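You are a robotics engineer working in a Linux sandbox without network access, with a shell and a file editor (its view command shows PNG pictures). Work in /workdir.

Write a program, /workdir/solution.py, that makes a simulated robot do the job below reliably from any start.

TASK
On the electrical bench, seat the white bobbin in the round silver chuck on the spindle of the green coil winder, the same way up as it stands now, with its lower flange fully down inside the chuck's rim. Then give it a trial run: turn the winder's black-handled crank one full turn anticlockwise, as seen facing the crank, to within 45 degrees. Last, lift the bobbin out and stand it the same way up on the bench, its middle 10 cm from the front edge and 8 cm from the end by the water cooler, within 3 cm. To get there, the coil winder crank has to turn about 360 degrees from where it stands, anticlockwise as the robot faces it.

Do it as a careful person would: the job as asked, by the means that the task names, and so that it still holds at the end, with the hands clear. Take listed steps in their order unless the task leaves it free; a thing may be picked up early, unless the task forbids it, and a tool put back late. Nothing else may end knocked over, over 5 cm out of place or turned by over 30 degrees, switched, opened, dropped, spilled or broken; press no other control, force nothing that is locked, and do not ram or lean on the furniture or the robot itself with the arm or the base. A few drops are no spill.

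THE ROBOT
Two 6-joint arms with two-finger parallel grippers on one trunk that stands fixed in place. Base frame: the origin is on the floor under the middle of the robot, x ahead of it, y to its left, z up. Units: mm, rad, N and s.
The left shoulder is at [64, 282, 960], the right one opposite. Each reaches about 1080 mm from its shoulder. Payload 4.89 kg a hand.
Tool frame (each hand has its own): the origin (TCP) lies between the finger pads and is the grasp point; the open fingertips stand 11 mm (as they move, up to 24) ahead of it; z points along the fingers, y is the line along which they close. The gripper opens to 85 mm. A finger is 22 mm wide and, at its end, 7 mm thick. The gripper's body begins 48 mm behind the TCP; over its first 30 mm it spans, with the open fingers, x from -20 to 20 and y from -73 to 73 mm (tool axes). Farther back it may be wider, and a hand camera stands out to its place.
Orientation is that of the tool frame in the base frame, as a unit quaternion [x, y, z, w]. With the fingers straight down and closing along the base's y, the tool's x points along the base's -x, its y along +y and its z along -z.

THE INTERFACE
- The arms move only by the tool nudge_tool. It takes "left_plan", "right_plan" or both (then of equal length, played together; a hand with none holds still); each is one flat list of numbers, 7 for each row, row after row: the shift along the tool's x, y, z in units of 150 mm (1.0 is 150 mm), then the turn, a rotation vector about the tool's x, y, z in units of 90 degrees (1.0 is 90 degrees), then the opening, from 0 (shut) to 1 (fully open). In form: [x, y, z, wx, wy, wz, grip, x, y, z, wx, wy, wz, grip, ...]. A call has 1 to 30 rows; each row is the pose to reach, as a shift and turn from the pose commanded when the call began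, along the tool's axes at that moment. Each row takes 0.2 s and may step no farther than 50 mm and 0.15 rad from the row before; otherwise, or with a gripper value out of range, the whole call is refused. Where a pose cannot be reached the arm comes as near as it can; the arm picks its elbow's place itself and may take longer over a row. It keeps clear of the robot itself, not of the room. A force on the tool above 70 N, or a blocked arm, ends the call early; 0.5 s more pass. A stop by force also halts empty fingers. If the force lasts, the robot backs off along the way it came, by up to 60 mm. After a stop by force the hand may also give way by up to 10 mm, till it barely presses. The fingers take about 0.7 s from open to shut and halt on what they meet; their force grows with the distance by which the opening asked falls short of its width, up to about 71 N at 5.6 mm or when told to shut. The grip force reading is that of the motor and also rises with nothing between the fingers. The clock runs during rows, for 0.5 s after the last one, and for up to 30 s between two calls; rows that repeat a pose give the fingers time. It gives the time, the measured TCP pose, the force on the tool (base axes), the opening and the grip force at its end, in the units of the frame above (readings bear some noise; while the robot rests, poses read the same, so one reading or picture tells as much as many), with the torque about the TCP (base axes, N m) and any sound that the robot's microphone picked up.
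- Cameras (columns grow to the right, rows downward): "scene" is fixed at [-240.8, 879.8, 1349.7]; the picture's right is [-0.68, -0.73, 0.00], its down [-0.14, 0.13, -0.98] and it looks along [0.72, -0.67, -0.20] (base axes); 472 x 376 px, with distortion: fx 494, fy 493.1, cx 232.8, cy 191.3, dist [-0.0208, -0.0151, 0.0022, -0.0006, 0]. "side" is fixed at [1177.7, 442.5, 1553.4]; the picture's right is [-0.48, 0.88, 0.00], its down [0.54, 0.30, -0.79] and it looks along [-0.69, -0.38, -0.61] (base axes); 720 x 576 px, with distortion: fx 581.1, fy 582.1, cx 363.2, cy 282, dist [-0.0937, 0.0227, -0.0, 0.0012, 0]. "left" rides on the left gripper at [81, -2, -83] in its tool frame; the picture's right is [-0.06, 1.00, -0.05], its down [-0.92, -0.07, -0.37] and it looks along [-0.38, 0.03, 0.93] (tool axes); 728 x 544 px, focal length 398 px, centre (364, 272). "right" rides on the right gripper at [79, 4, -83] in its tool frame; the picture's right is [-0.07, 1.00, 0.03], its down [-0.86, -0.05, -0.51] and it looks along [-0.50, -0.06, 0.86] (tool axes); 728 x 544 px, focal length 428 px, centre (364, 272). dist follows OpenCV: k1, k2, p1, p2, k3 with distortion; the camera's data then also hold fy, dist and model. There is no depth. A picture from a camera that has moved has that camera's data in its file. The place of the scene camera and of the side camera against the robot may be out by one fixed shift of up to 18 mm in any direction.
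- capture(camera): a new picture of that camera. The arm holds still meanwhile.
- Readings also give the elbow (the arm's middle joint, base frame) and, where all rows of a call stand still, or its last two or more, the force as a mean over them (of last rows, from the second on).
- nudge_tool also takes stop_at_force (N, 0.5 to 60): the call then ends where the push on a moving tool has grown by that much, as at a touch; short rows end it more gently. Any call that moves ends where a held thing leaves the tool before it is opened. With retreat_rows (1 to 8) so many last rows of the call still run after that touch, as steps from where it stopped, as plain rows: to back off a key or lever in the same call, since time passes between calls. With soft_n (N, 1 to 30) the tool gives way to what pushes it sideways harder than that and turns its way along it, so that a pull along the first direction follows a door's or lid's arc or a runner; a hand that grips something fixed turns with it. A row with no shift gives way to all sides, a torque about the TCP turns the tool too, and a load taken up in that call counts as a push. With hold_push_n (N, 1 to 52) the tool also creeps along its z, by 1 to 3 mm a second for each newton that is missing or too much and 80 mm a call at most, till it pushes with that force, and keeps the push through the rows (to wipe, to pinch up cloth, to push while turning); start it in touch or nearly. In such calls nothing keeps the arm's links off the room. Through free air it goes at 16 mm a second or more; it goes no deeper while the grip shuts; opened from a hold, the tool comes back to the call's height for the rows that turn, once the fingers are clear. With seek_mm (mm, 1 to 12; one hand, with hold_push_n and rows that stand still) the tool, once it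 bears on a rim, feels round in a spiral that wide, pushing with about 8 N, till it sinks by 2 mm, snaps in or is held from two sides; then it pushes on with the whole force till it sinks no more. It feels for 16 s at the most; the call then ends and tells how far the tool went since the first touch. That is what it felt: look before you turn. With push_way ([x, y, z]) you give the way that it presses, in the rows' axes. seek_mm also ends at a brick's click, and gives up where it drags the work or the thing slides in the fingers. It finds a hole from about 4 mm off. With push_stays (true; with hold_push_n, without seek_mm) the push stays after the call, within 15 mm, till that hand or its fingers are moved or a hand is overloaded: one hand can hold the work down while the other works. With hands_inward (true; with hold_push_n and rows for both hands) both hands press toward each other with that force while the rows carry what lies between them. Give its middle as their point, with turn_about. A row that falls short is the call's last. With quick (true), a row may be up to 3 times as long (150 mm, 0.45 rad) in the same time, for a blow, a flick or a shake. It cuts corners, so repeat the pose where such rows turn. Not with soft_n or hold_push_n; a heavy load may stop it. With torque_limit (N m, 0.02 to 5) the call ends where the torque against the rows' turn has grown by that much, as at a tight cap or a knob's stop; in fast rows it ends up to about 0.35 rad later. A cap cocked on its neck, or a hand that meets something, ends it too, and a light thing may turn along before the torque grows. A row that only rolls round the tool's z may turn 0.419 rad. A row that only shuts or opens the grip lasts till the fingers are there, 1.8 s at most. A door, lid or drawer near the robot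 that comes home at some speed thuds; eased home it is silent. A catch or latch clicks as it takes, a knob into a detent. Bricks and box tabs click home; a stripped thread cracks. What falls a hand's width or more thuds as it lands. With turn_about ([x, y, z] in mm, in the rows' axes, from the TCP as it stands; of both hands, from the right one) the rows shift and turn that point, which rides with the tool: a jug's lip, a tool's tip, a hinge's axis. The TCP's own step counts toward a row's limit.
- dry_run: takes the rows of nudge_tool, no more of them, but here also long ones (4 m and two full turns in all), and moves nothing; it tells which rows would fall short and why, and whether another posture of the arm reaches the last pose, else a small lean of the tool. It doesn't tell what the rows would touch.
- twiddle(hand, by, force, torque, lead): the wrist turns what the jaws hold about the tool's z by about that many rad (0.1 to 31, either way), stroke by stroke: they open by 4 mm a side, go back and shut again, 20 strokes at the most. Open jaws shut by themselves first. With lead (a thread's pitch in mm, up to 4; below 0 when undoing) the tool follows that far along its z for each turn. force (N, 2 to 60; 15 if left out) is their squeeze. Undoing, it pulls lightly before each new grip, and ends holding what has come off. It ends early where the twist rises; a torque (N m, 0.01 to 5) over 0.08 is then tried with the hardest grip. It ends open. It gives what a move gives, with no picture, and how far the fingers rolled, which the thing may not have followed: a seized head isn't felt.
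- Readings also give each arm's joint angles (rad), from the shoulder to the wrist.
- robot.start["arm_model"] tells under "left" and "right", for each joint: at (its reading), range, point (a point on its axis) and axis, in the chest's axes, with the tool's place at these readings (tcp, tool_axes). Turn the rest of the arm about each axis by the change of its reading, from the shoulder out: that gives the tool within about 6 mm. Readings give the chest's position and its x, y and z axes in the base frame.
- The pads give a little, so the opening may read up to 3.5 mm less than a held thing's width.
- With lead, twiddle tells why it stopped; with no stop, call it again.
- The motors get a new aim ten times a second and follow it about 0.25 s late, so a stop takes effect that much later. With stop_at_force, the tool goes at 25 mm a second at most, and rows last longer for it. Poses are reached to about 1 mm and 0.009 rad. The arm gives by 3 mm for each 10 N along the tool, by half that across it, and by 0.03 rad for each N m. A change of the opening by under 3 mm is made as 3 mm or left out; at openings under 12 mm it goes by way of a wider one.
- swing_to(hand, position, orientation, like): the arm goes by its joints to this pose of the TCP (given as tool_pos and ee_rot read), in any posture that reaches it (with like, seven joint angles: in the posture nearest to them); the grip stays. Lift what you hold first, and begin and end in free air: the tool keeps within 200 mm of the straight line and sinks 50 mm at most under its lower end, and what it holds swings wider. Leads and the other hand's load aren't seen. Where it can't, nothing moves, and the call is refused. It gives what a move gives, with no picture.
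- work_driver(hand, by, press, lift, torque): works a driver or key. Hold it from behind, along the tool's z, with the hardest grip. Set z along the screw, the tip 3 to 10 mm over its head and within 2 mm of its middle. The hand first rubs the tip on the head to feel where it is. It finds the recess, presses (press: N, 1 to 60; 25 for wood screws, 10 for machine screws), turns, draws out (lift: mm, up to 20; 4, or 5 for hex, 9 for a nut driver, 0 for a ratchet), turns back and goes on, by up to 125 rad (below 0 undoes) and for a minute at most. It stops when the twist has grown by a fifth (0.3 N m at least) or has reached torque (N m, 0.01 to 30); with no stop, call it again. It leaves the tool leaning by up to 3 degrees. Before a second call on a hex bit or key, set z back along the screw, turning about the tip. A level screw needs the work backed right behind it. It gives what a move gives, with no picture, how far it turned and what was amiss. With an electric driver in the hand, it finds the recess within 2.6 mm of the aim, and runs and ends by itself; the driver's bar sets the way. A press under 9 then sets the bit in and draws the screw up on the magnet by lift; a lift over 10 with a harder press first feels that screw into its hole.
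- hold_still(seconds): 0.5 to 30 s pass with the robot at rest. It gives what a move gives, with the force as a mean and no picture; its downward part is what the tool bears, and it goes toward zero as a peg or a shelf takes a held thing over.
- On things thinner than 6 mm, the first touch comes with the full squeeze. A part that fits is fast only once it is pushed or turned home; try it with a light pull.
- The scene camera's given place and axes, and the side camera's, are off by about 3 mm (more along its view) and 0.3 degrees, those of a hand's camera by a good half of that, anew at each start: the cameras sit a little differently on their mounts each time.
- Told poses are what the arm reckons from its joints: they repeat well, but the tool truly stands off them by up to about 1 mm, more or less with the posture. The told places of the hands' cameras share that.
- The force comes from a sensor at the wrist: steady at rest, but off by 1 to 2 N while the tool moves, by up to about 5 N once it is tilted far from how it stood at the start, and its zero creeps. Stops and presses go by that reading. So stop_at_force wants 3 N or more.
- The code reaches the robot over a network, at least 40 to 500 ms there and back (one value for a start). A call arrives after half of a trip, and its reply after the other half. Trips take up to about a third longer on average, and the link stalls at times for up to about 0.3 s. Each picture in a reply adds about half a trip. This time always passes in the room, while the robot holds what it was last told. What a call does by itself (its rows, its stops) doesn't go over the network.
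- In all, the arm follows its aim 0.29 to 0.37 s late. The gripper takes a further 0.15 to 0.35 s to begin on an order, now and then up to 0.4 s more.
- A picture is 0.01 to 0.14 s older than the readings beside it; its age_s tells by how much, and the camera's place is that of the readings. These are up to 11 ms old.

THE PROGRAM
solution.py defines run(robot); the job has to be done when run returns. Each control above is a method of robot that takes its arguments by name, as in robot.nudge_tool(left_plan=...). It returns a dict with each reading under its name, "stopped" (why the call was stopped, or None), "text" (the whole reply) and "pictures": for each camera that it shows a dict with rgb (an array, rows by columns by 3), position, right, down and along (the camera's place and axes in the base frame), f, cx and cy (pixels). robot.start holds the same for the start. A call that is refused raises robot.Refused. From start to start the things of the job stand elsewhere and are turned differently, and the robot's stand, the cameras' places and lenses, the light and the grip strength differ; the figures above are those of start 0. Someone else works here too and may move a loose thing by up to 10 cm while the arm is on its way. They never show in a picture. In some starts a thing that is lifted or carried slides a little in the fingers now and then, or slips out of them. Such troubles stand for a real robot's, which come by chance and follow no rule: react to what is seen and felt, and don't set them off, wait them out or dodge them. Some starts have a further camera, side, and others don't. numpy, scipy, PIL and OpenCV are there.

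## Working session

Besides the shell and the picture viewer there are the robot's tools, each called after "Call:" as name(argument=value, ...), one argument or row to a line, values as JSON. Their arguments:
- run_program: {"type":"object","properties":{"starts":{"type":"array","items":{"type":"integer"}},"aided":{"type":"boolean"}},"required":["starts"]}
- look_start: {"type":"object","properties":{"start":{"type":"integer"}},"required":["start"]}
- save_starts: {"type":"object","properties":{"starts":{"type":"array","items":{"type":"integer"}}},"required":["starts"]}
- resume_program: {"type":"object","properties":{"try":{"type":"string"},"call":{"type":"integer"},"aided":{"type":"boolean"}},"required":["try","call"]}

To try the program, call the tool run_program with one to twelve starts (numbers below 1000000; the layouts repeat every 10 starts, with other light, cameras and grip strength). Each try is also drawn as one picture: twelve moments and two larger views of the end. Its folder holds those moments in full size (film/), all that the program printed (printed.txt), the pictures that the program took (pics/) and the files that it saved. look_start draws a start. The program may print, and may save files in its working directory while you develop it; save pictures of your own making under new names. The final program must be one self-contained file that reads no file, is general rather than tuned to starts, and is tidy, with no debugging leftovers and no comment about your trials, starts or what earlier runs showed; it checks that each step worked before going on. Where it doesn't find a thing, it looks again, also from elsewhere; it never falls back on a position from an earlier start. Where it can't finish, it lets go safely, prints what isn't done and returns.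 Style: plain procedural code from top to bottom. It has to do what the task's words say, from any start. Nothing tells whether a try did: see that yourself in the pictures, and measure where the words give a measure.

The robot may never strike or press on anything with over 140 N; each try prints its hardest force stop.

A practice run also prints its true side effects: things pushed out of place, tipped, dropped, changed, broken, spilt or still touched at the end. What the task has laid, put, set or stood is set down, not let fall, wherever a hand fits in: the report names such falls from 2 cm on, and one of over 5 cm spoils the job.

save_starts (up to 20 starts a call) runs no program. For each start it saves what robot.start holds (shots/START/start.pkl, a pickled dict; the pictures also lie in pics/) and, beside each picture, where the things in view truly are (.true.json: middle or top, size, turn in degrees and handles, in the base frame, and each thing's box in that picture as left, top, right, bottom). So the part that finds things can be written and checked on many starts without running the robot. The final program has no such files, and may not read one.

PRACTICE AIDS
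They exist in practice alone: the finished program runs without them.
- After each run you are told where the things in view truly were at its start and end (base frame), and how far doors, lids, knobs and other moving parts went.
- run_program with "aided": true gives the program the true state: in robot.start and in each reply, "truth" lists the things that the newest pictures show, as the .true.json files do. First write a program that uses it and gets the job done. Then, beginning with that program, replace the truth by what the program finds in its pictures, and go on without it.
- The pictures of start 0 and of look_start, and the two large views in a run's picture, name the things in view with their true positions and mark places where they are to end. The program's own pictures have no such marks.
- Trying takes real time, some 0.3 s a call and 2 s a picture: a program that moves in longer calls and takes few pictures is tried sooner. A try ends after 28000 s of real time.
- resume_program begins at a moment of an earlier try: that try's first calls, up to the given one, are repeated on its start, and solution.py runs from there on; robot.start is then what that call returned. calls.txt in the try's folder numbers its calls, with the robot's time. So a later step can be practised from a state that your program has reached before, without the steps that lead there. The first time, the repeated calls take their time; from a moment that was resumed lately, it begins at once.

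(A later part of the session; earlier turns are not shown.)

View /workdir/pics/m_left.png

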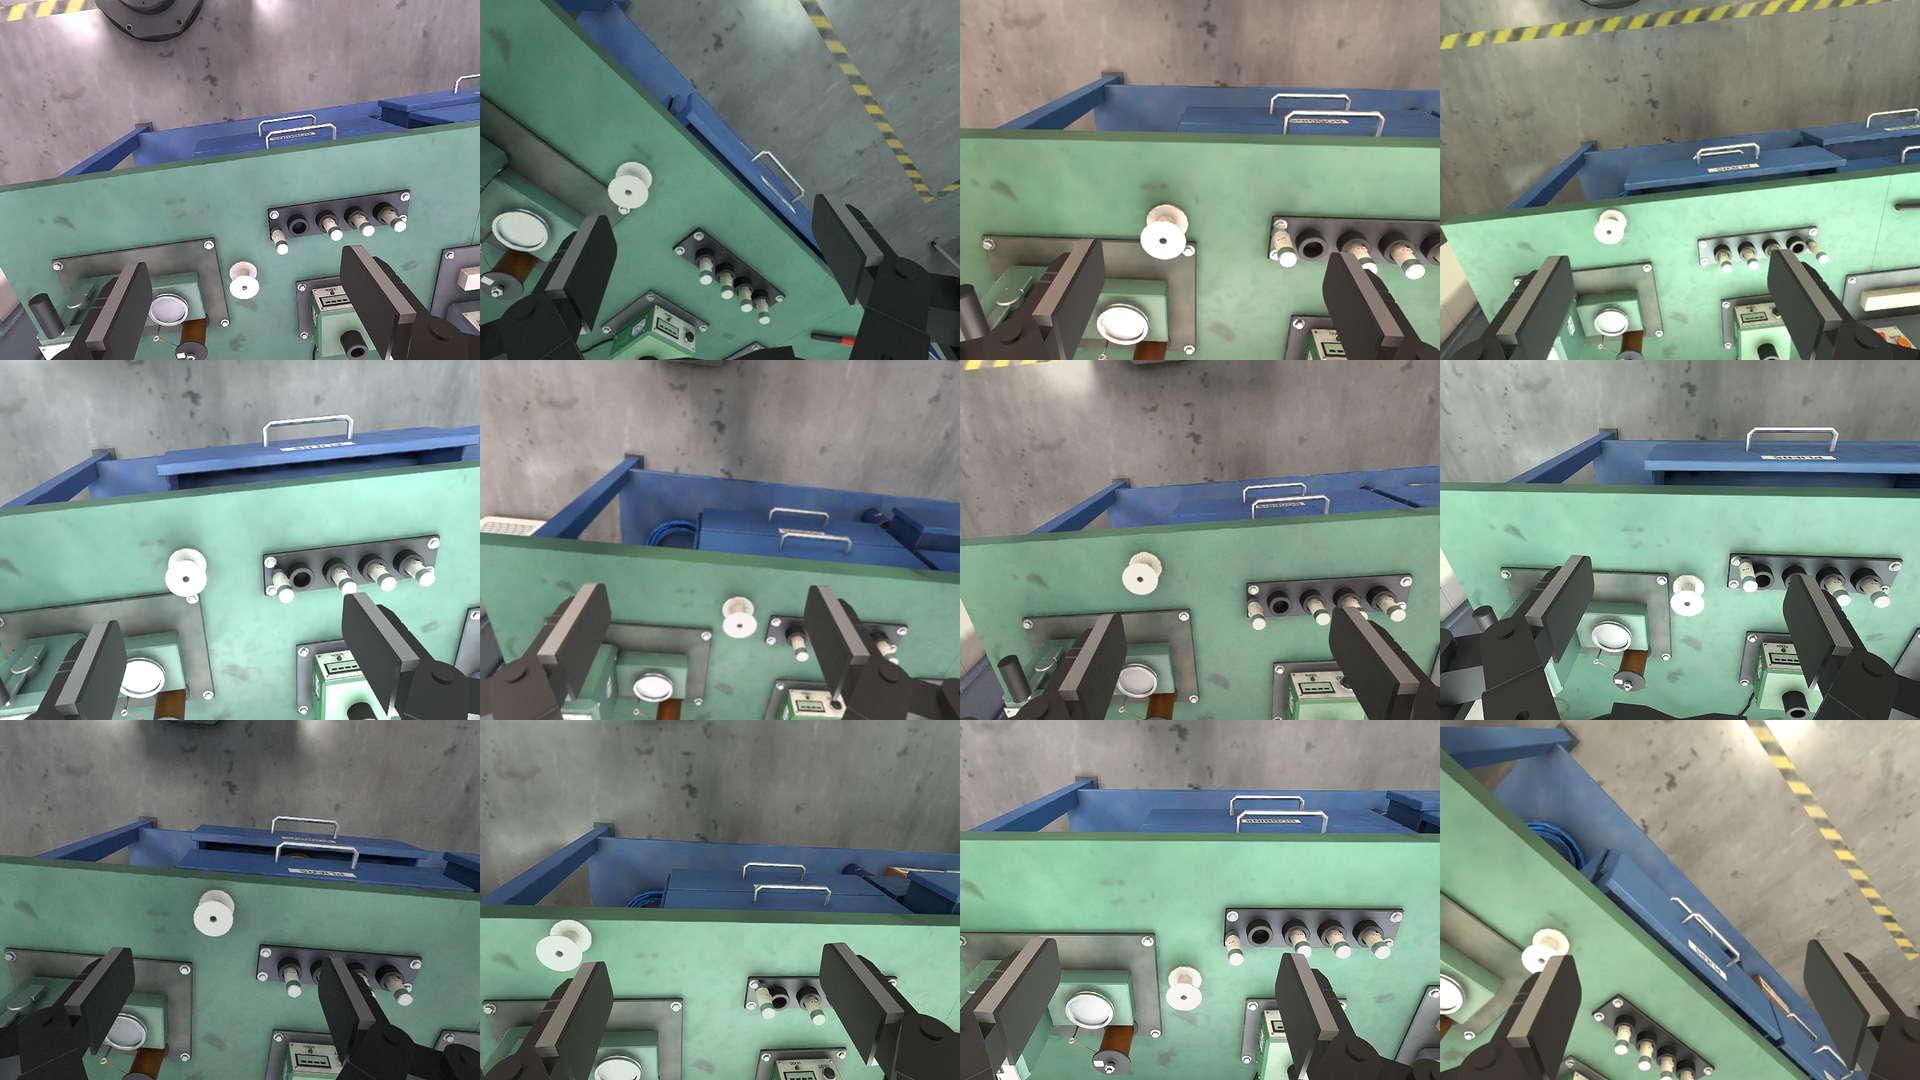

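View /workdir/pics/m_side.png

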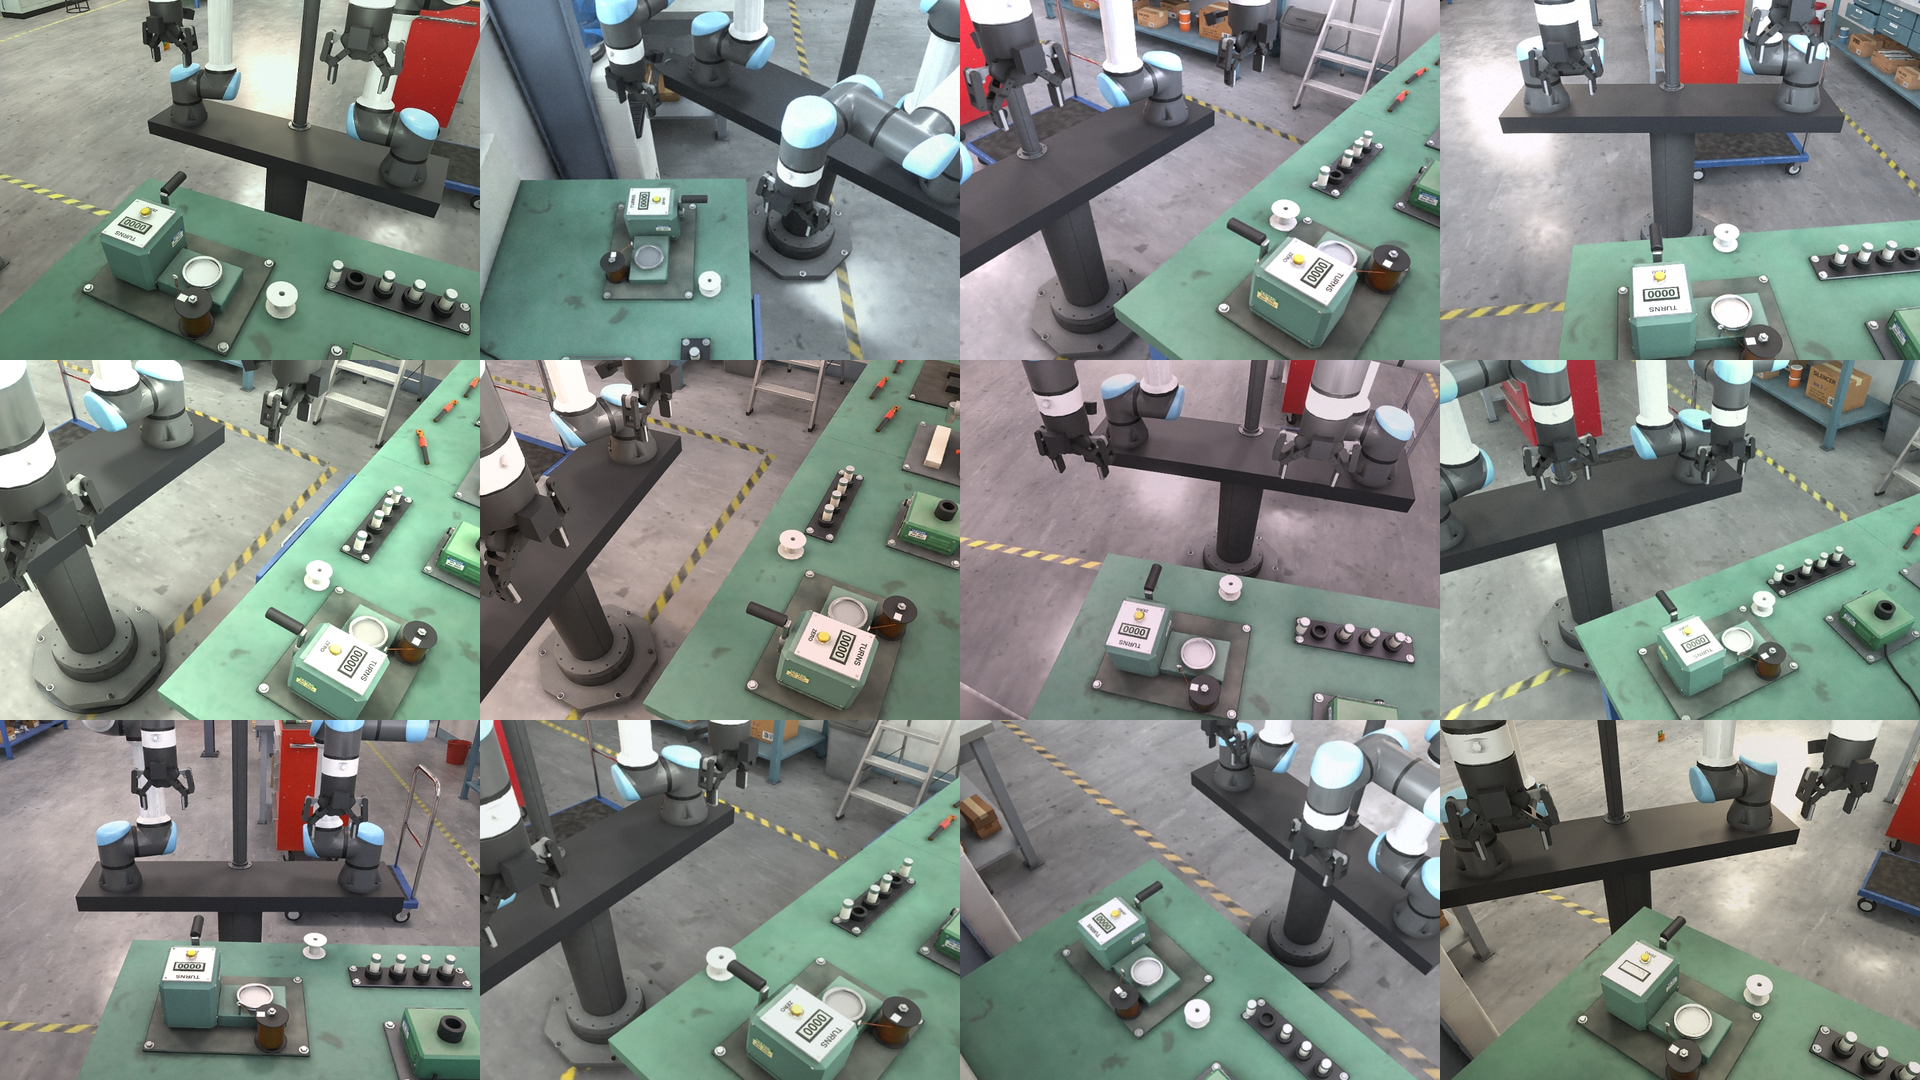

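View /workdir/pics/m_right.png

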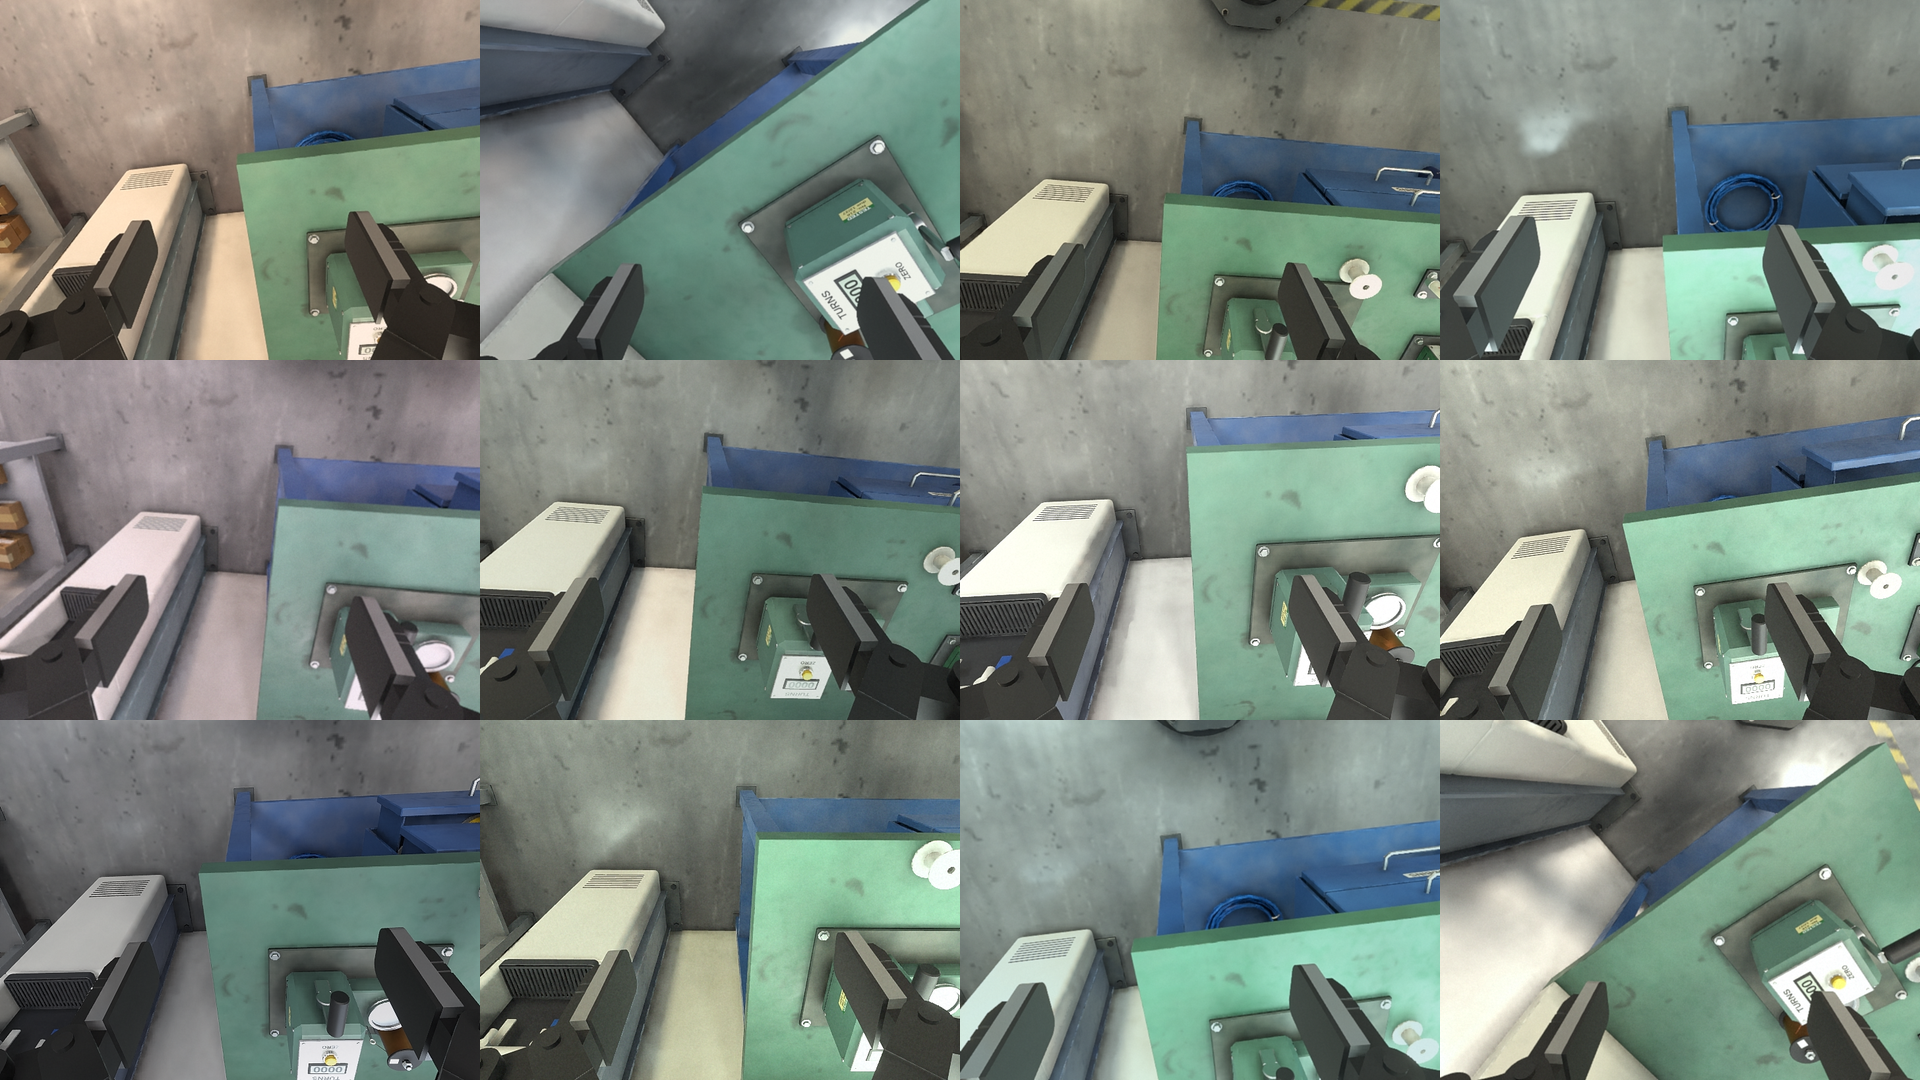

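View /workdir/pics/m_scene.png

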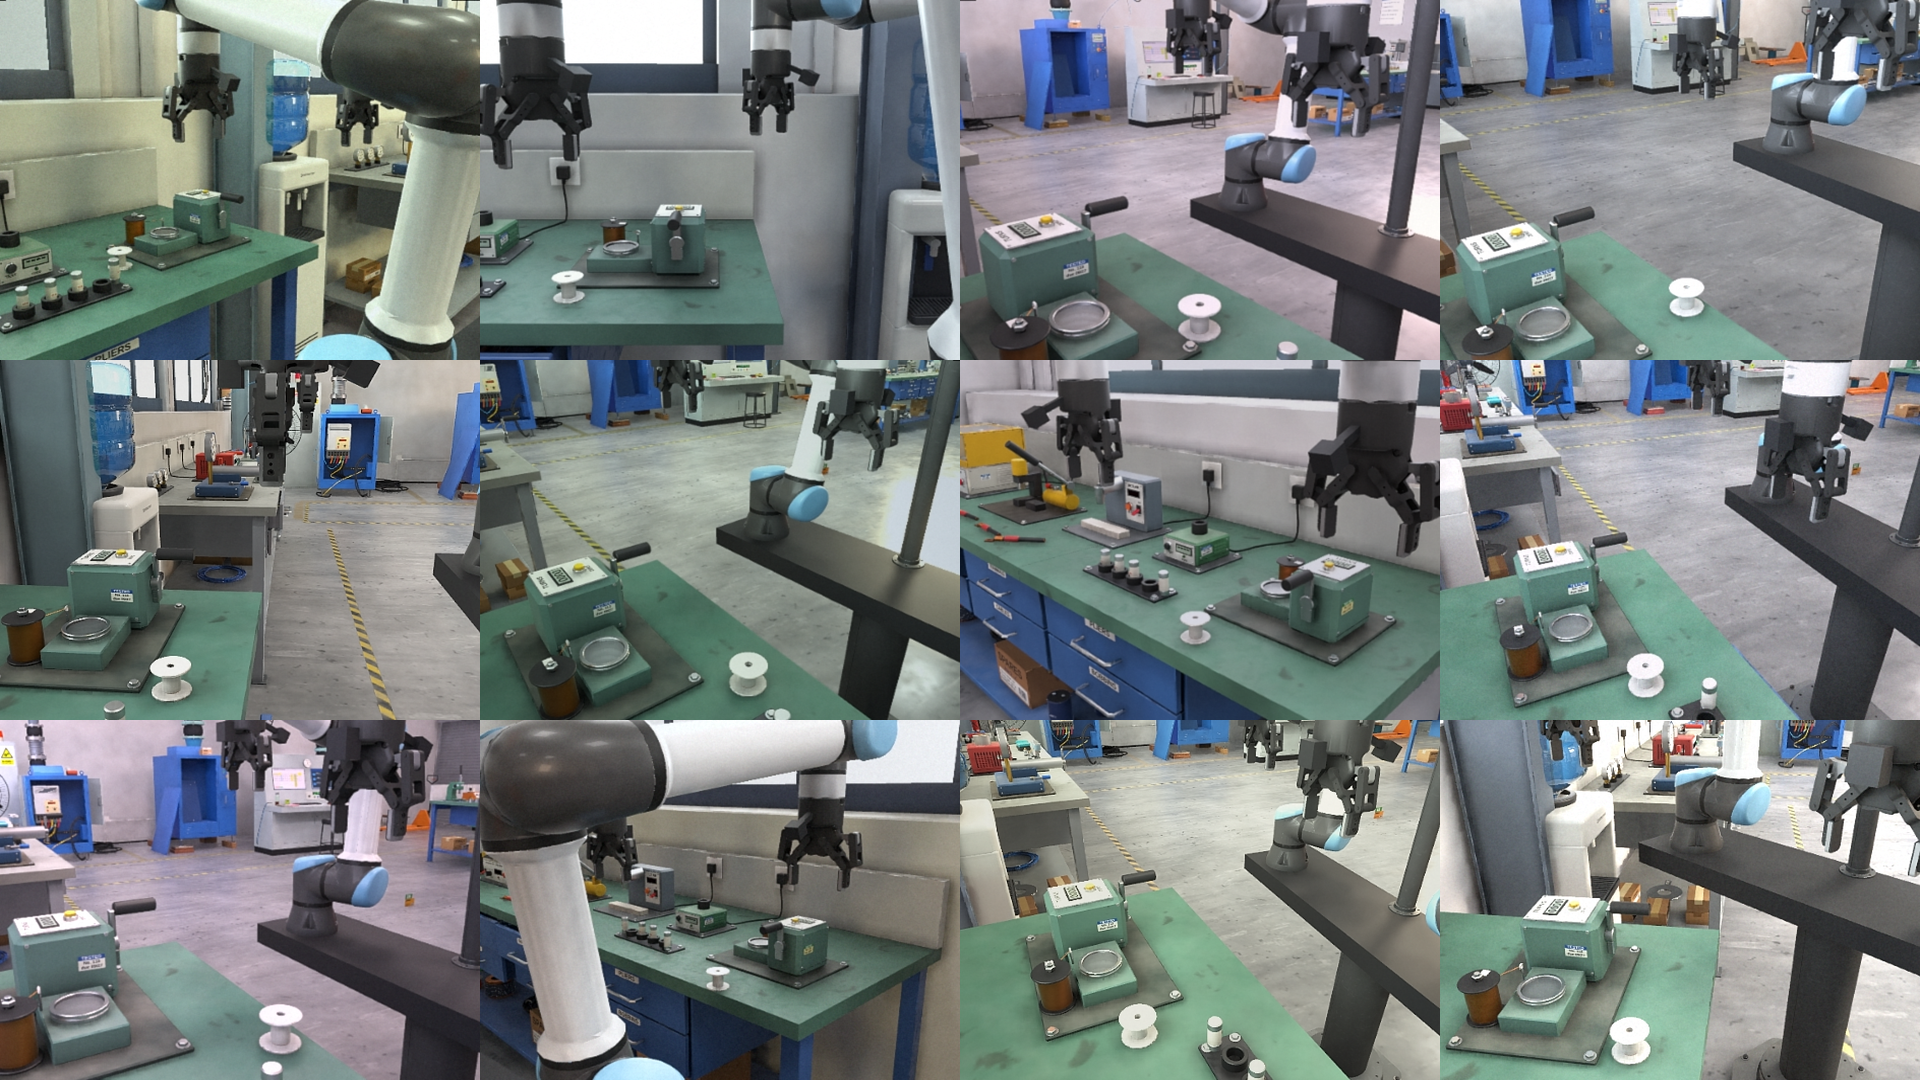

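Call:
look_start(
  start=1,
)

```text
clock: 0.0
left_tool_pos: [606.5, 216.3, 1082.4]
left_ee_rot: [0.0, 1.0, 0.0, 0.0]
left_ft_force: [0.0, 0.0, 0.0]
left_moment: [0.0, 0.0, 0.0]
left_gripper_width: 85.2
left_gripper_force: 0.0
left_joint angles: [0.126, 0.187, 0.0, 1.52, 1.707, 1.571, 0.124]
left_elbow: [137.0, 403.0, 1378.2]
right_tool_pos: [553.0, -239.0, 1098.3]
right_ee_rot: [0.001, 1.0, -0.001, 0.0]
right_ft_force: [0.0, 0.0, 0.0]
right_moment: [0.0, 0.0, 0.0]
right_gripper_width: 85.2
right_gripper_force: 0.1
right_joint angles: [0.094, 0.042, 0.0, 1.642, 1.684, 1.573, 0.096]
right_elbow: [77.1, -411.1, 1385.0]
chest position: [-0.1, -0.1, 960.0]
chest axes: [[1.0, 0.0, 0.0], [0.0, 1.0, 0.0], [0.0, 0.0, 1.0]]
pictures: runs/002_start1/pics/000_scene.png, runs/002_start1/pics/000_right.png, runs/002_start1/pics/000_left.png, runs/002_start1/pics/000_side.png
```

View /workdir/runs/002_start1/pics/000_side.png

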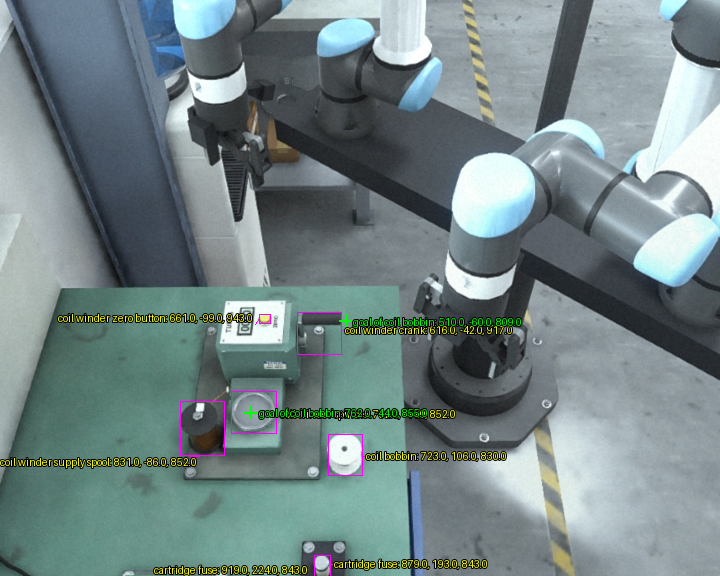

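```bash
cd /workdir && python3 -c "
from PIL import Image
M=Image.new('RGB',(1600,1200))
import json
for k,(i,cam) in enumerate([(4,'scene'),(11,'scene'),(6,'scene'),(2,'scene')]):
    im=Image.open(f'shots/{i}/pics/000_{cam}.png')
    t=json.load(open(f'shots/{i}/pics/000_{cam}.true.json'))['things']
    b=[x['box'] for x in t if 'box' in x and ('crank' in x['name'] or 'bobbin' in x['name'] or 'spool' in x['name'] or 'spindle' in x['name'])]
    x0=min(a[0] for a in b)-60;x1=max(a[2] for a in b)+30;y0=min(a[1] for a in b)-20;y1=max(a[3] for a in b)+20
    w=max(x1-x0,(y1-y0)*4/3); cx=(x0+x1)/2; cy=(y0+y1)/2
    print(im.size)
    M.paste(im.crop((int(cx-w/2),int(cy-w*3/8),int(cx+w/2),int(cy+w*3/8))).resize((800,600),Image.BICUBIC),((k%2)*800,(k//2)*600))
M.save('pics/z.png')
"
```

```text
(472, 376)
(472, 376)
(472, 376)
(472, 376)
```

View /workdir/pics/z.png

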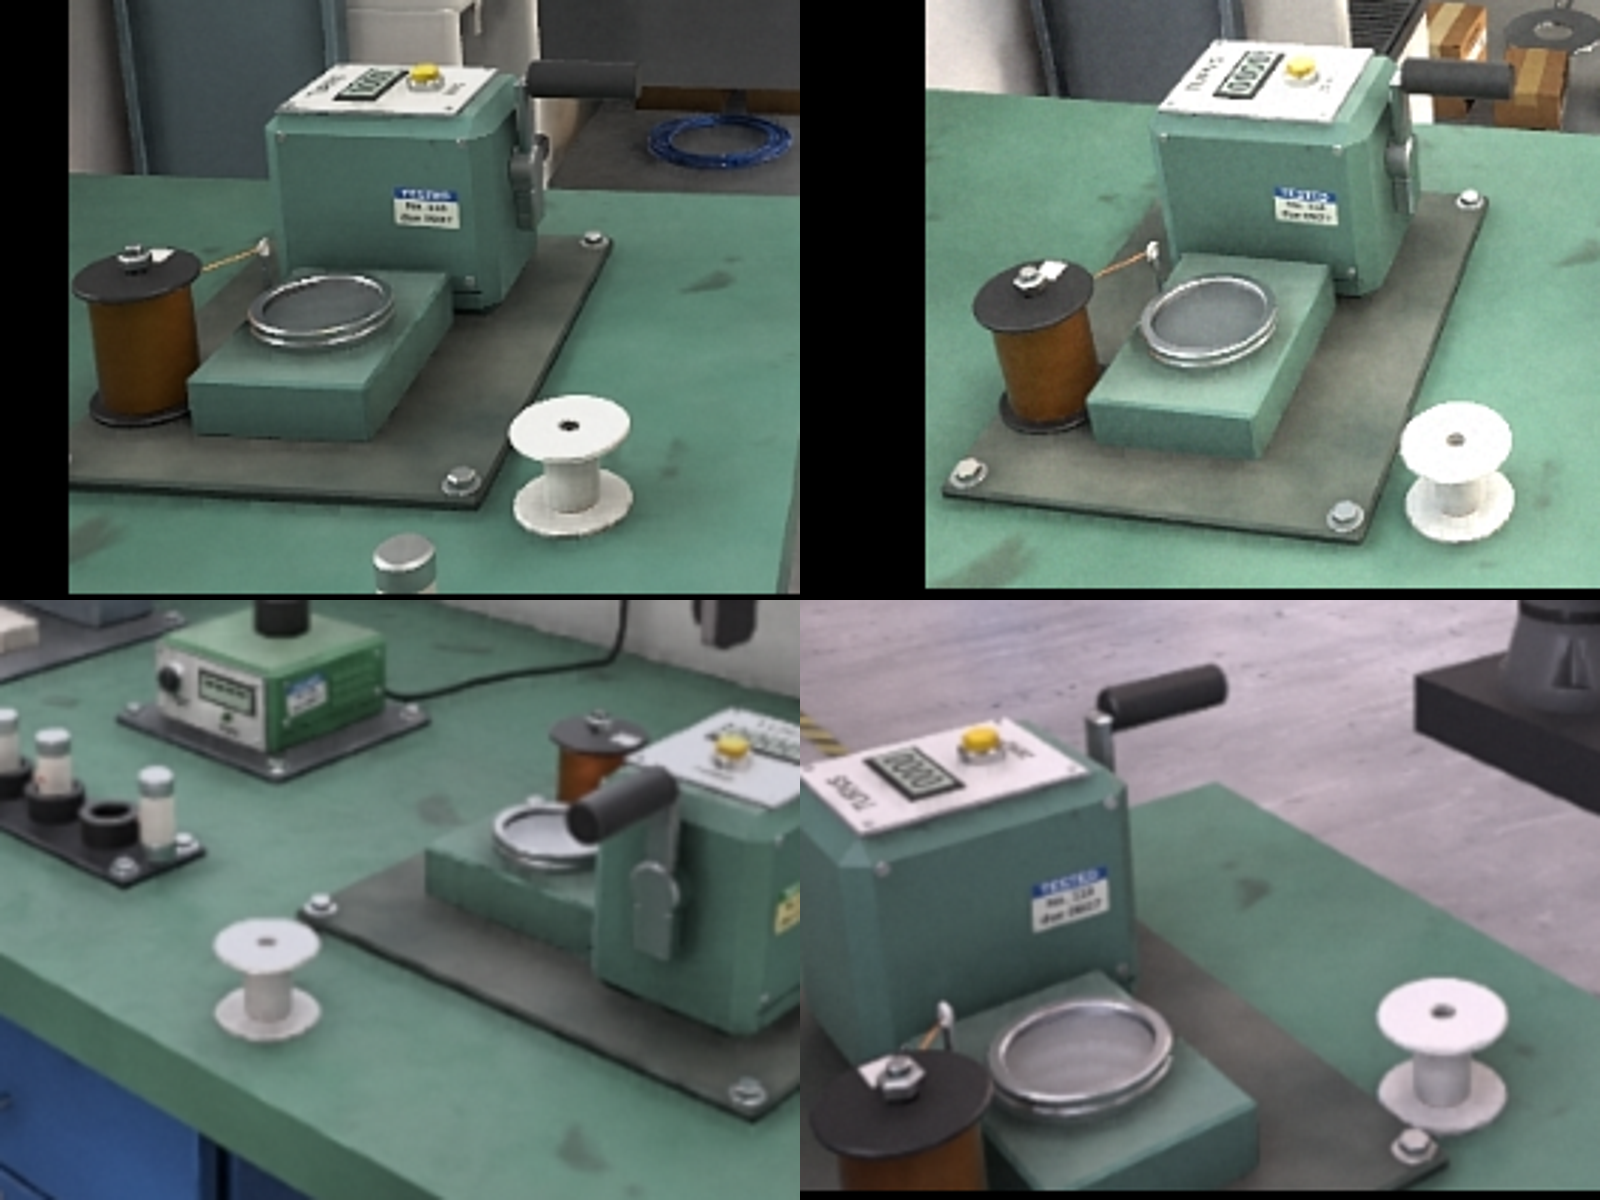

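Call:
save_starts(
  starts=[100,231,1002,5003,20004,77775,123456,500007,900008,999999,41,53,65,79,88,34,26,97,62,70],
)

```text
shots/100: start.pkl, pics/000_scene.true.json, pics/000_right.true.json, pics/000_left.true.json, pics/000_side.true.json
shots/231: start.pkl, pics/000_scene.true.json, pics/000_right.true.json, pics/000_left.true.json, pics/000_side.true.json
shots/1002: start.pkl, pics/000_scene.true.json, pics/000_right.true.json, pics/000_left.true.json, pics/000_side.true.json
shots/5003: start.pkl, pics/000_scene.true.json, pics/000_right.true.json, pics/000_left.true.json, pics/000_side.true.json
shots/20004: start.pkl, pics/000_scene.true.json, pics/000_right.true.json, pics/000_left.true.json, pics/000_side.true.json
shots/77775: start.pkl, pics/000_scene.true.json, pics/000_right.true.json, pics/000_left.true.json, pics/000_side.true.json
shots/123456: start.pkl, pics/000_scene.true.json, pics/000_right.true.json, pics/000_left.true.json, pics/000_side.true.json
shots/500007: start.pkl, pics/000_scene.true.json, pics/000_right.true.json, pics/000_left.true.json, pics/000_side.true.json
shots/900008: start.pkl, pics/000_scene.true.json, pics/000_right.true.json, pics/000_left.true.json, pics/000_side.true.json
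shots/999999: start.pkl, pics/000_scene.true.json, pics/000_right.true.json, pics/000_left.true.json, pics/000_side.true.json
shots/41: start.pkl, pics/000_scene.true.json, pics/000_right.true.json, pics/000_left.true.json, pics/000_side.true.json
shots/53: start.pkl, pics/000_scene.true.json, pics/000_right.true.json, pics/000_left.true.json, pics/000_side.true.json
shots/65: start.pkl, pics/000_scene.true.json, pics/000_right.true.json, pics/000_left.true.json, pics/000_side.true.json
shots/79: start.pkl, pics/000_scene.true.json, pics/000_right.true.json, pics/000_left.true.json, pics/000_side.true.json
shots/88: start.pkl, pics/000_scene.true.json, pics/000_right.true.json, pics/000_left.true.json, pics/000_side.true.json
shots/34: start.pkl, pics/000_scene.true.json, pics/000_right.true.json, pics/000_left.true.json, pics/000_side.true.json
shots/26: start.pkl, pics/000_scene.true.json, pics/000_right.true.json, pics/000_left.true.json, pics/000_side.true.json
shots/97: start.pkl, pics/000_scene.true.json, pics/000_right.true.json, pics/000_left.true.json, pics/000_side.true.json
shots/62: start.pkl, pics/000_scene.true.json, pics/000_right.true.json, pics/000_left.true.json, pics/000_side.true.json
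shots/70: start.pkl, pics/000_scene.true.json, pics/000_right.true.json, pics/000_left.true.json, pics/000_side.true.json
```

```bash
cd /workdir && python3 -c "
import pickle,json,numpy as np,os
from scipy.spatial.transform import Rotation as Ro
np.set_printoptions(precision=2,suppress=True,linewidth=200)
for i in sorted(map(int,os.listdir('shots')),key=lambda i:(i%10,i)):
    s=pickle.load(open(f'shots/{i}/start.pkl','rb'))
    t={x['name']:x for x in json.load(open(f'shots/{i}/pics/000_left.true.json'))['things']}
    try:
        b=t['coil bobbin'];c=t['coil winder chuck'];k=t['coil winder crank']
    except KeyError as e: print(i,e); continue
    a=np.radians(c['yaw']+90);M=np.array([[np.cos(a),np.sin(a),0],[-np.sin(a),np.cos(a),0],[0,0,1]])
    o=np.array(k['pivot'])
    cams=[]
    for h in ('left','right'):
        p=s['pictures'][h];R=Ro.from_quat(s[h+'_ee_rot']).as_matrix()
        cams.append((p['rgb'].shape[1],round(p['f']),'dist' in p,(R.T@(p['position']-s[h+'_tool_pos'])).round().astype(int).tolist(),round(float(np.degrees(np.arcsin(-(R.T@p['along'])[0]))))))
    print(i,len(s['pictures']),b['centre'],b['size'][1:],c['yaw']+90,M@(c['top']-o),k['now'],*cams)
"
```

```text
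0 4 [783.0, 302.0, 929.0] [58.0, 45.0] 4.0 [ 75.12 128.07 -40.  ] -0.0 (728, 398, False, [81, -2, -83], 22) (728, 428, False, [80, 4, -82], 30)
10 4 [783.0, 302.0, 929.0] [58.0, 45.0] 4.0 [ 75.12 128.07 -40.  ] -0.0 (728, 488, False, [83, 5, -87], 28) (728, 499, False, [79, 4, -82], 24)
70 4 [783.0, 302.0, 929.0] [58.0, 45.0] 4.0 [ 75.12 128.07 -40.  ] -0.0 (728, 436, False, [77, -3, -87], 23) (728, 457, False, [81, -2, -84], 21)
100 4 [783.0, 302.0, 929.0] [58.0, 45.0] 4.0 [ 75.12 128.07 -40.  ] -0.0 (728, 436, False, [76, 3, -86], 29) (728, 450, False, [80, -3, -85], 30)
1 4 [723.0, 106.0, 830.0] [51.0, 41.0] -52.0 [ 66.47 114.31 -35.  ] -0.0 (728, 426, False, [75, 1, -84], 30) (728, 468, False, [83, -5, -86], 21)
11 4 [723.0, 106.0, 830.0] [51.0, 41.0] -52.0 [ 66.47 114.31 -35.  ] -0.0 (728, 494, False, [78, -2, -86], 27) (728, 426, False, [84, -6, -86], 20)
41 4 [723.0, 106.0, 830.0] [51.0, 41.0] -52.0 [ 66.47 114.31 -35.  ] -0.0 (728, 442, False, [82, 2, -88], 26) (728, 411, False, [76, -2, -85], 25)
231 4 [723.0, 106.0, 830.0] [51.0, 41.0] -52.0 [ 66.47 114.31 -35.  ] -0.0 (728, 438, False, [82, -3, -86], 21) (728, 477, False, [78, 1, -81], 28)
2 4 [691.0, 143.0, 918.0] [58.0, 45.0] 1.0 [ 72.21 125.76 -39.  ] -0.0 (728, 490, False, [82, -6, -86], 26) (728, 431, False, [84, -5, -85], 24)
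12 4 [691.0, 143.0, 918.0] [58.0, 45.0] 1.0 [ 72.21 125.76 -39.  ] -0.0 (728, 433, False, [77, 4, -85], 23) (728, 466, False, [82, -2, -85], 30)
62 4 [691.0, 143.0, 918.0] [58.0, 45.0] 1.0 [ 72.21 125.76 -39.  ] -0.0 (728, 441, False, [81, 3, -82], 23) (728, 421, False, [78, -1, -83], 29)
1002 4 [691.0, 143.0, 918.0] [58.0, 45.0] 1.0 [ 72.21 125.76 -39.  ] -0.0 (728, 478, False, [80, 4, -84], 22) (728, 420, False, [84, -1, -86], 25)
3 4 [746.0, 114.0, 806.0] [50.0, 38.0] 6.0 [ 65.93 110.71 -34.  ] -0.0 (728, 397, False, [77, -1, -84], 21) (728, 495, False, [80, 0, -85], 28)
13 4 [746.0, 114.0, 806.0] [50.0, 38.0] 6.0 [ 65.93 110.71 -34.  ] -0.0 (728, 458, False, [74, 4, -82], 30) (728, 477, False, [82, 3, -85], 27)
53 4 [746.0, 114.0, 806.0] [50.0, 38.0] 6.0 [ 65.93 110.71 -34.  ] -0.0 (728, 492, False, [81, -1, -88], 25) (728, 450, False, [82, -2, -86], 22)
5003 4 [746.0, 114.0, 806.0] [50.0, 38.0] 6.0 [ 65.93 110.71 -34.  ] -0.0 (728, 411, False, [82, -2, -84], 27) (728, 486, False, [82, -4, -82], 21)
4 4 [682.0, 184.0, 829.0] [52.0, 40.0] 1.0 [ 68.03 115.83 -36.  ] -0.0 (728, 496, False, [80, -3, -85], 24) (728, 430, False, [79, 3, -84], 28)
14 4 [682.0, 184.0, 829.0] [52.0, 40.0] 1.0 [ 68.03 115.83 -36.  ] -0.0 (728, 398, False, [73, -2, -81], 25) (728, 427, False, [77, 0, -83], 25)
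34 4 [682.0, 184.0, 829.0] [52.0, 40.0] 1.0 [ 68.03 115.83 -36.  ] -0.0 (728, 436, False, [77, -6, -84], 21) (728, 396, False, [83, 0, -82], 21)
20004 4 [682.0, 184.0, 829.0] [52.0, 40.0] 1.0 [ 68.03 115.83 -36.  ] -0.0 (728, 501, False, [79, 4, -87], 28) (728, 496, False, [80, -5, -82], 23)
5 4 [663.0, 110.0, 914.0] [58.0, 44.0] -5.0 [ 73.31 125.87 -38.  ] -0.0 (728, 426, False, [80, 2, -83], 28) (728, 446, False, [77, -2, -87], 28)
15 4 [663.0, 109.0, 914.0] [58.0, 44.0] -5.0 [ 73.31 125.87 -38.  ] -0.0 (728, 399, False, [80, -3, -88], 20) (728, 439, False, [76, 6, -85], 21)
65 4 [663.0, 109.0, 914.0] [58.0, 44.0] -5.0 [ 73.31 125.87 -38.  ] -0.0 (728, 398, False, [77, -4, -88], 21) (728, 469, False, [77, -1, -82], 29)
77775 4 [663.0, 110.0, 914.0] [58.0, 44.0] -5.0 [ 73.31 125.87 -38.  ] -0.0 (728, 462, False, [81, -3, -82], 25) (728, 450, False, [75, 1, -83], 28)
6 4 [652.0, 62.0, 846.0] [51.0, 41.0] 1.0 [ 66.03 115.87 -35.  ] -0.0 (728, 417, False, [79, -5, -88], 22) (728, 446, False, [82, -1, -86], 30)
16 4 [652.0, 62.0, 846.0] [51.0, 41.0] 1.0 [ 66.03 115.87 -35.  ] -0.0 (728, 453, False, [77, -3, -82], 24) (728, 427, False, [74, 4, -80], 21)
26 4 [652.0, 62.0, 846.0] [51.0, 41.0] 1.0 [ 66.03 115.87 -35.  ] -0.0 (728, 421, False, [83, 1, -85], 24) (728, 428, False, [80, 6, -81], 29)
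123456 4 [652.0, 62.0, 846.0] [51.0, 41.0] 1.0 [ 66.03 115.87 -35.  ] -0.0 (728, 448, False, [73, -6, -83], 25) (728, 495, False, [78, 1, -86], 26)
7 4 [721.0, 265.0, 847.0] [53.0, 42.0] 4.0 [ 69.22 115.45 -36.  ] -0.0 (728, 414, False, [75, 0, -87], 30) (728, 470, False, [84, 4, -85], 29)
17 4 [721.0, 265.0, 847.0] [53.0, 42.0] 4.0 [ 69.22 115.45 -36.  ] -0.0 (728, 401, False, [77, 2, -85], 26) (728, 400, False, [83, -2, -85], 29)
97 4 [721.0, 265.0, 847.0] [53.0, 42.0] 4.0 [ 69.22 115.45 -36.  ] -0.0 (728, 401, False, [83, -1, -87], 27) (728, 430, False, [77, 2, -83], 21)
500007 4 [721.0, 266.0, 847.0] [53.0, 42.0] 4.0 [ 69.22 115.45 -36.  ] -0.0 (728, 408, False, [80, 2, -86], 23) (728, 486, False, [76, 2, -82], 28)
8 4 [613.0, 185.0, 923.0] [56.0, 46.0] -2.0 [ 73.66 125.65 -39.  ] -0.0 (728, 416, False, [77, 4, -87], 23) (728, 459, False, [78, 2, -81], 30)
18 4 [613.0, 185.0, 923.0] [56.0, 46.0] -2.0 [ 73.66 125.65 -39.  ] -0.0 (728, 479, False, [81, 5, -87], 21) (728, 416, False, [79, 0, -82], 28)
88 4 [613.0, 185.0, 923.0] [56.0, 46.0] -2.0 [ 73.66 125.65 -39.  ] -0.0 (728, 438, False, [77, 3, -84], 22) (728, 400, False, [82, 5, -82], 25)
900008 4 [613.0, 185.0, 923.0] [56.0, 46.0] -2.0 [ 73.66 125.65 -39.  ] -0.0 (728, 474, False, [76, 3, -82], 28) (728, 466, False, [74, 1, -84], 30)
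9 4 [605.0, -104.0, 906.0] [56.0, 43.0] -6.0 [ 72.41 124.25 -38.  ] -0.0 (728, 425, False, [74, -4, -81], 26) (728, 447, False, [79, 0, -86], 28)
19 4 [605.0, -104.0, 906.0] [56.0, 43.0] -6.0 [ 72.41 124.25 -38.  ] -0.0 (728, 450, False, [80, -5, -82], 21) (728, 415, False, [82, -2, -81], 25)
79 4 [605.0, -104.0, 906.0] [56.0, 43.0] -6.0 [ 72.41 124.25 -38.  ] -0.0 (728, 438, False, [78, -5, -82], 21) (728, 491, False, [84, 4, -85], 29)
999999 4 [605.0, -104.0, 906.0] [56.0, 43.0] -6.0 [ 72.51 123.25 -38.  ] -0.0 (728, 435, False, [80, -1, -86], 23) (728, 479, False, [78, 2, -81], 29)
```

```bash
mkdir -p /workdir/dev && cd /workdir && cat > dev/lib0.py <<'EOF'
import numpy as np, cv2, pickle
from scipy.spatial.transform import Rotation
np.set_printoptions(precision=2, suppress=True, linewidth=200)
UP = np.array([0., 0., 1.])
now = {}

def unit(v):
    return np.asarray(v, float) / np.linalg.norm(v)

def rot(axis, angle):
    return Rotation.from_rotvec(np.asarray(axis, float) * angle).as_matrix()

def pose(hand):
    return np.array(now[hand + '_tool_pos'], float), Rotation.from_quat(now[hand + '_ee_rot']).as_matrix()

def down(yaw, pitch=0., roll=0.):
    return rot(UP, yaw) @ rot([0, 1, 0], -pitch) @ np.diag([-1., 1., -1.]) @ rot(UP, roll)

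def rows_for(hand, path, grip, step=40., turn=0.13):
    p0, R0 = pose(hand)
    p, R = p0, R0
    out = []
    for q, S in path:
        w = Rotation.from_matrix(R.T @ S).as_rotvec()
        n = max(1, int(np.ceil(max(np.linalg.norm(q - p) / step, np.linalg.norm(w) / turn))))
        for k in range(1, n + 1):
            out.append((p + (q - p) * k / n, R @ Rotation.from_rotvec(w * k / n).as_matrix()))
        p, R = np.asarray(q, float), S
    return out

def plan(hand, poses, grip):
    p0, R0 = pose(hand)
    flat = []
    for p, R in poses:
        flat += [*(R0.T @ (p - p0) / 150), *(Rotation.from_matrix(R0.T @ R).as_rotvec() / (np.pi / 2)), grip]
    return [float(x) for x in flat]

def go(robot, hand, path, grip=1., step=40., turn=0.13, **kw):
    poses = rows_for(hand, path, grip, step, turn)
    for i in range(0, len(poses), 20):
        r = robot.nudge_tool(**{hand + '_plan': plan(hand, poses[i:i + 20], grip)}, **kw)
        now.update(r)
        if r['stopped']:
            print('stopped', r['stopped'])
            break
    p, R = pose(hand)
    print('go', hand, np.array(path[-1][0]), 'err', p - path[-1][0], Rotation.from_matrix(path[-1][1].T @ R).as_rotvec() * 57.3, 'q', now[hand + '_joint angles'], 'F', now[hand + '_ft_force'], 'w', now[hand+'_gripper_width'], 't', now['clock'], list(r.get('pictures', {})))
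    return r

def look(robot, cam):
    r = robot.capture(camera=cam)
    return r['pictures'][cam]

def mount(robot, hand):
    s = robot.start; pic = s['pictures'][hand]
    R = Rotation.from_quat(s[hand + '_ee_rot']).as_matrix()
    return R.T @ (pic['position'] - s[hand + '_tool_pos']), R.T @ unit(pic['along'] - 0.18 * pic['down'])

def aim(robot, hand, eye, target, yaw=None):
    off, way = mount(robot, hand)
    d = unit(np.array(target, float) - eye)
    if yaw is None: yaw = np.arctan2(d[1], d[0])
    R = down(yaw)
    a = R @ way
    ax = np.cross(a, d)
    R = rot(unit(ax), np.arctan2(np.linalg.norm(ax), a @ d)) @ R
    return np.array(eye, float) - R @ off, R

def truth(r):
    t = r['truth']
    if isinstance(t, dict): t = t['things']
    return {x['name']: x for x in t}
EOF
cat > dev/e1.py <<'EOF'

def run(robot):
    now.update(robot.start)
    T = truth(robot.start)
    pl, pr = pose('left')[0], pose('right')[0]
    mid = (pl + pr) / 2
    tgt = np.array([720., mid[1], mid[2] - 280])
    for hand, sg in (('left', 1), ('right', -1)):
        eye = np.array([400., mid[1] + sg * 220, mid[2] + 190])
        r = go(robot, hand, [aim(robot, hand, eye, tgt)])
        if hand == 'left': print(r['text'])
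    for c in ('left', 'right'):
        r = robot.capture(camera=c)
        if c == 'left': print(list(r), r['text'])
    go(robot, 'right', [(np.array([400., -330., mid[2] + 100]), down(0))])
    k = T['coil winder crank']; c = np.array(T['coil winder chuck']['top']); b = np.array(T['coil bobbin']['centre'])
    yaw = np.radians(T['coil winder chuck']['yaw'] + 90)
    W = rot(UP, yaw); o = np.array(k['pivot'])
    for e, t in [((-120, 170, 270), (30, 70, -30)), ((-130, 20, 270), (0, 20, -30)), ((-200, -60, 220), (-60, -40, -30)), ((-240, 0, 90), (0, 0, 10)), ((-170, 150, 100), (-20, 20, 10))]:
        go(robot, 'left', [aim(robot, 'left', o + W @ e, o + W @ t)])
        look(robot, 'left')
    go(robot, 'left', [(c + [-60, 0, 200], down(yaw, 0.2)), (c + [-10, 0, 110], down(yaw, 0.2))])
    look(robot, 'left')
    go(robot, 'left', [(c + [-30, 0, 160], down(yaw, 0.2)), (b + [0, 0, 190], down(yaw, 0.0))])
    look(robot, 'left')
    if np.linalg.norm((b - o)[:2]) > 190:
        go(robot, 'left', [(b + [0, 0, 90], down(yaw, 0.0))])
        look(robot, 'left')
EOF
cat dev/lib0.py dev/e1.py > solution.py
```

```text
(no output)
```

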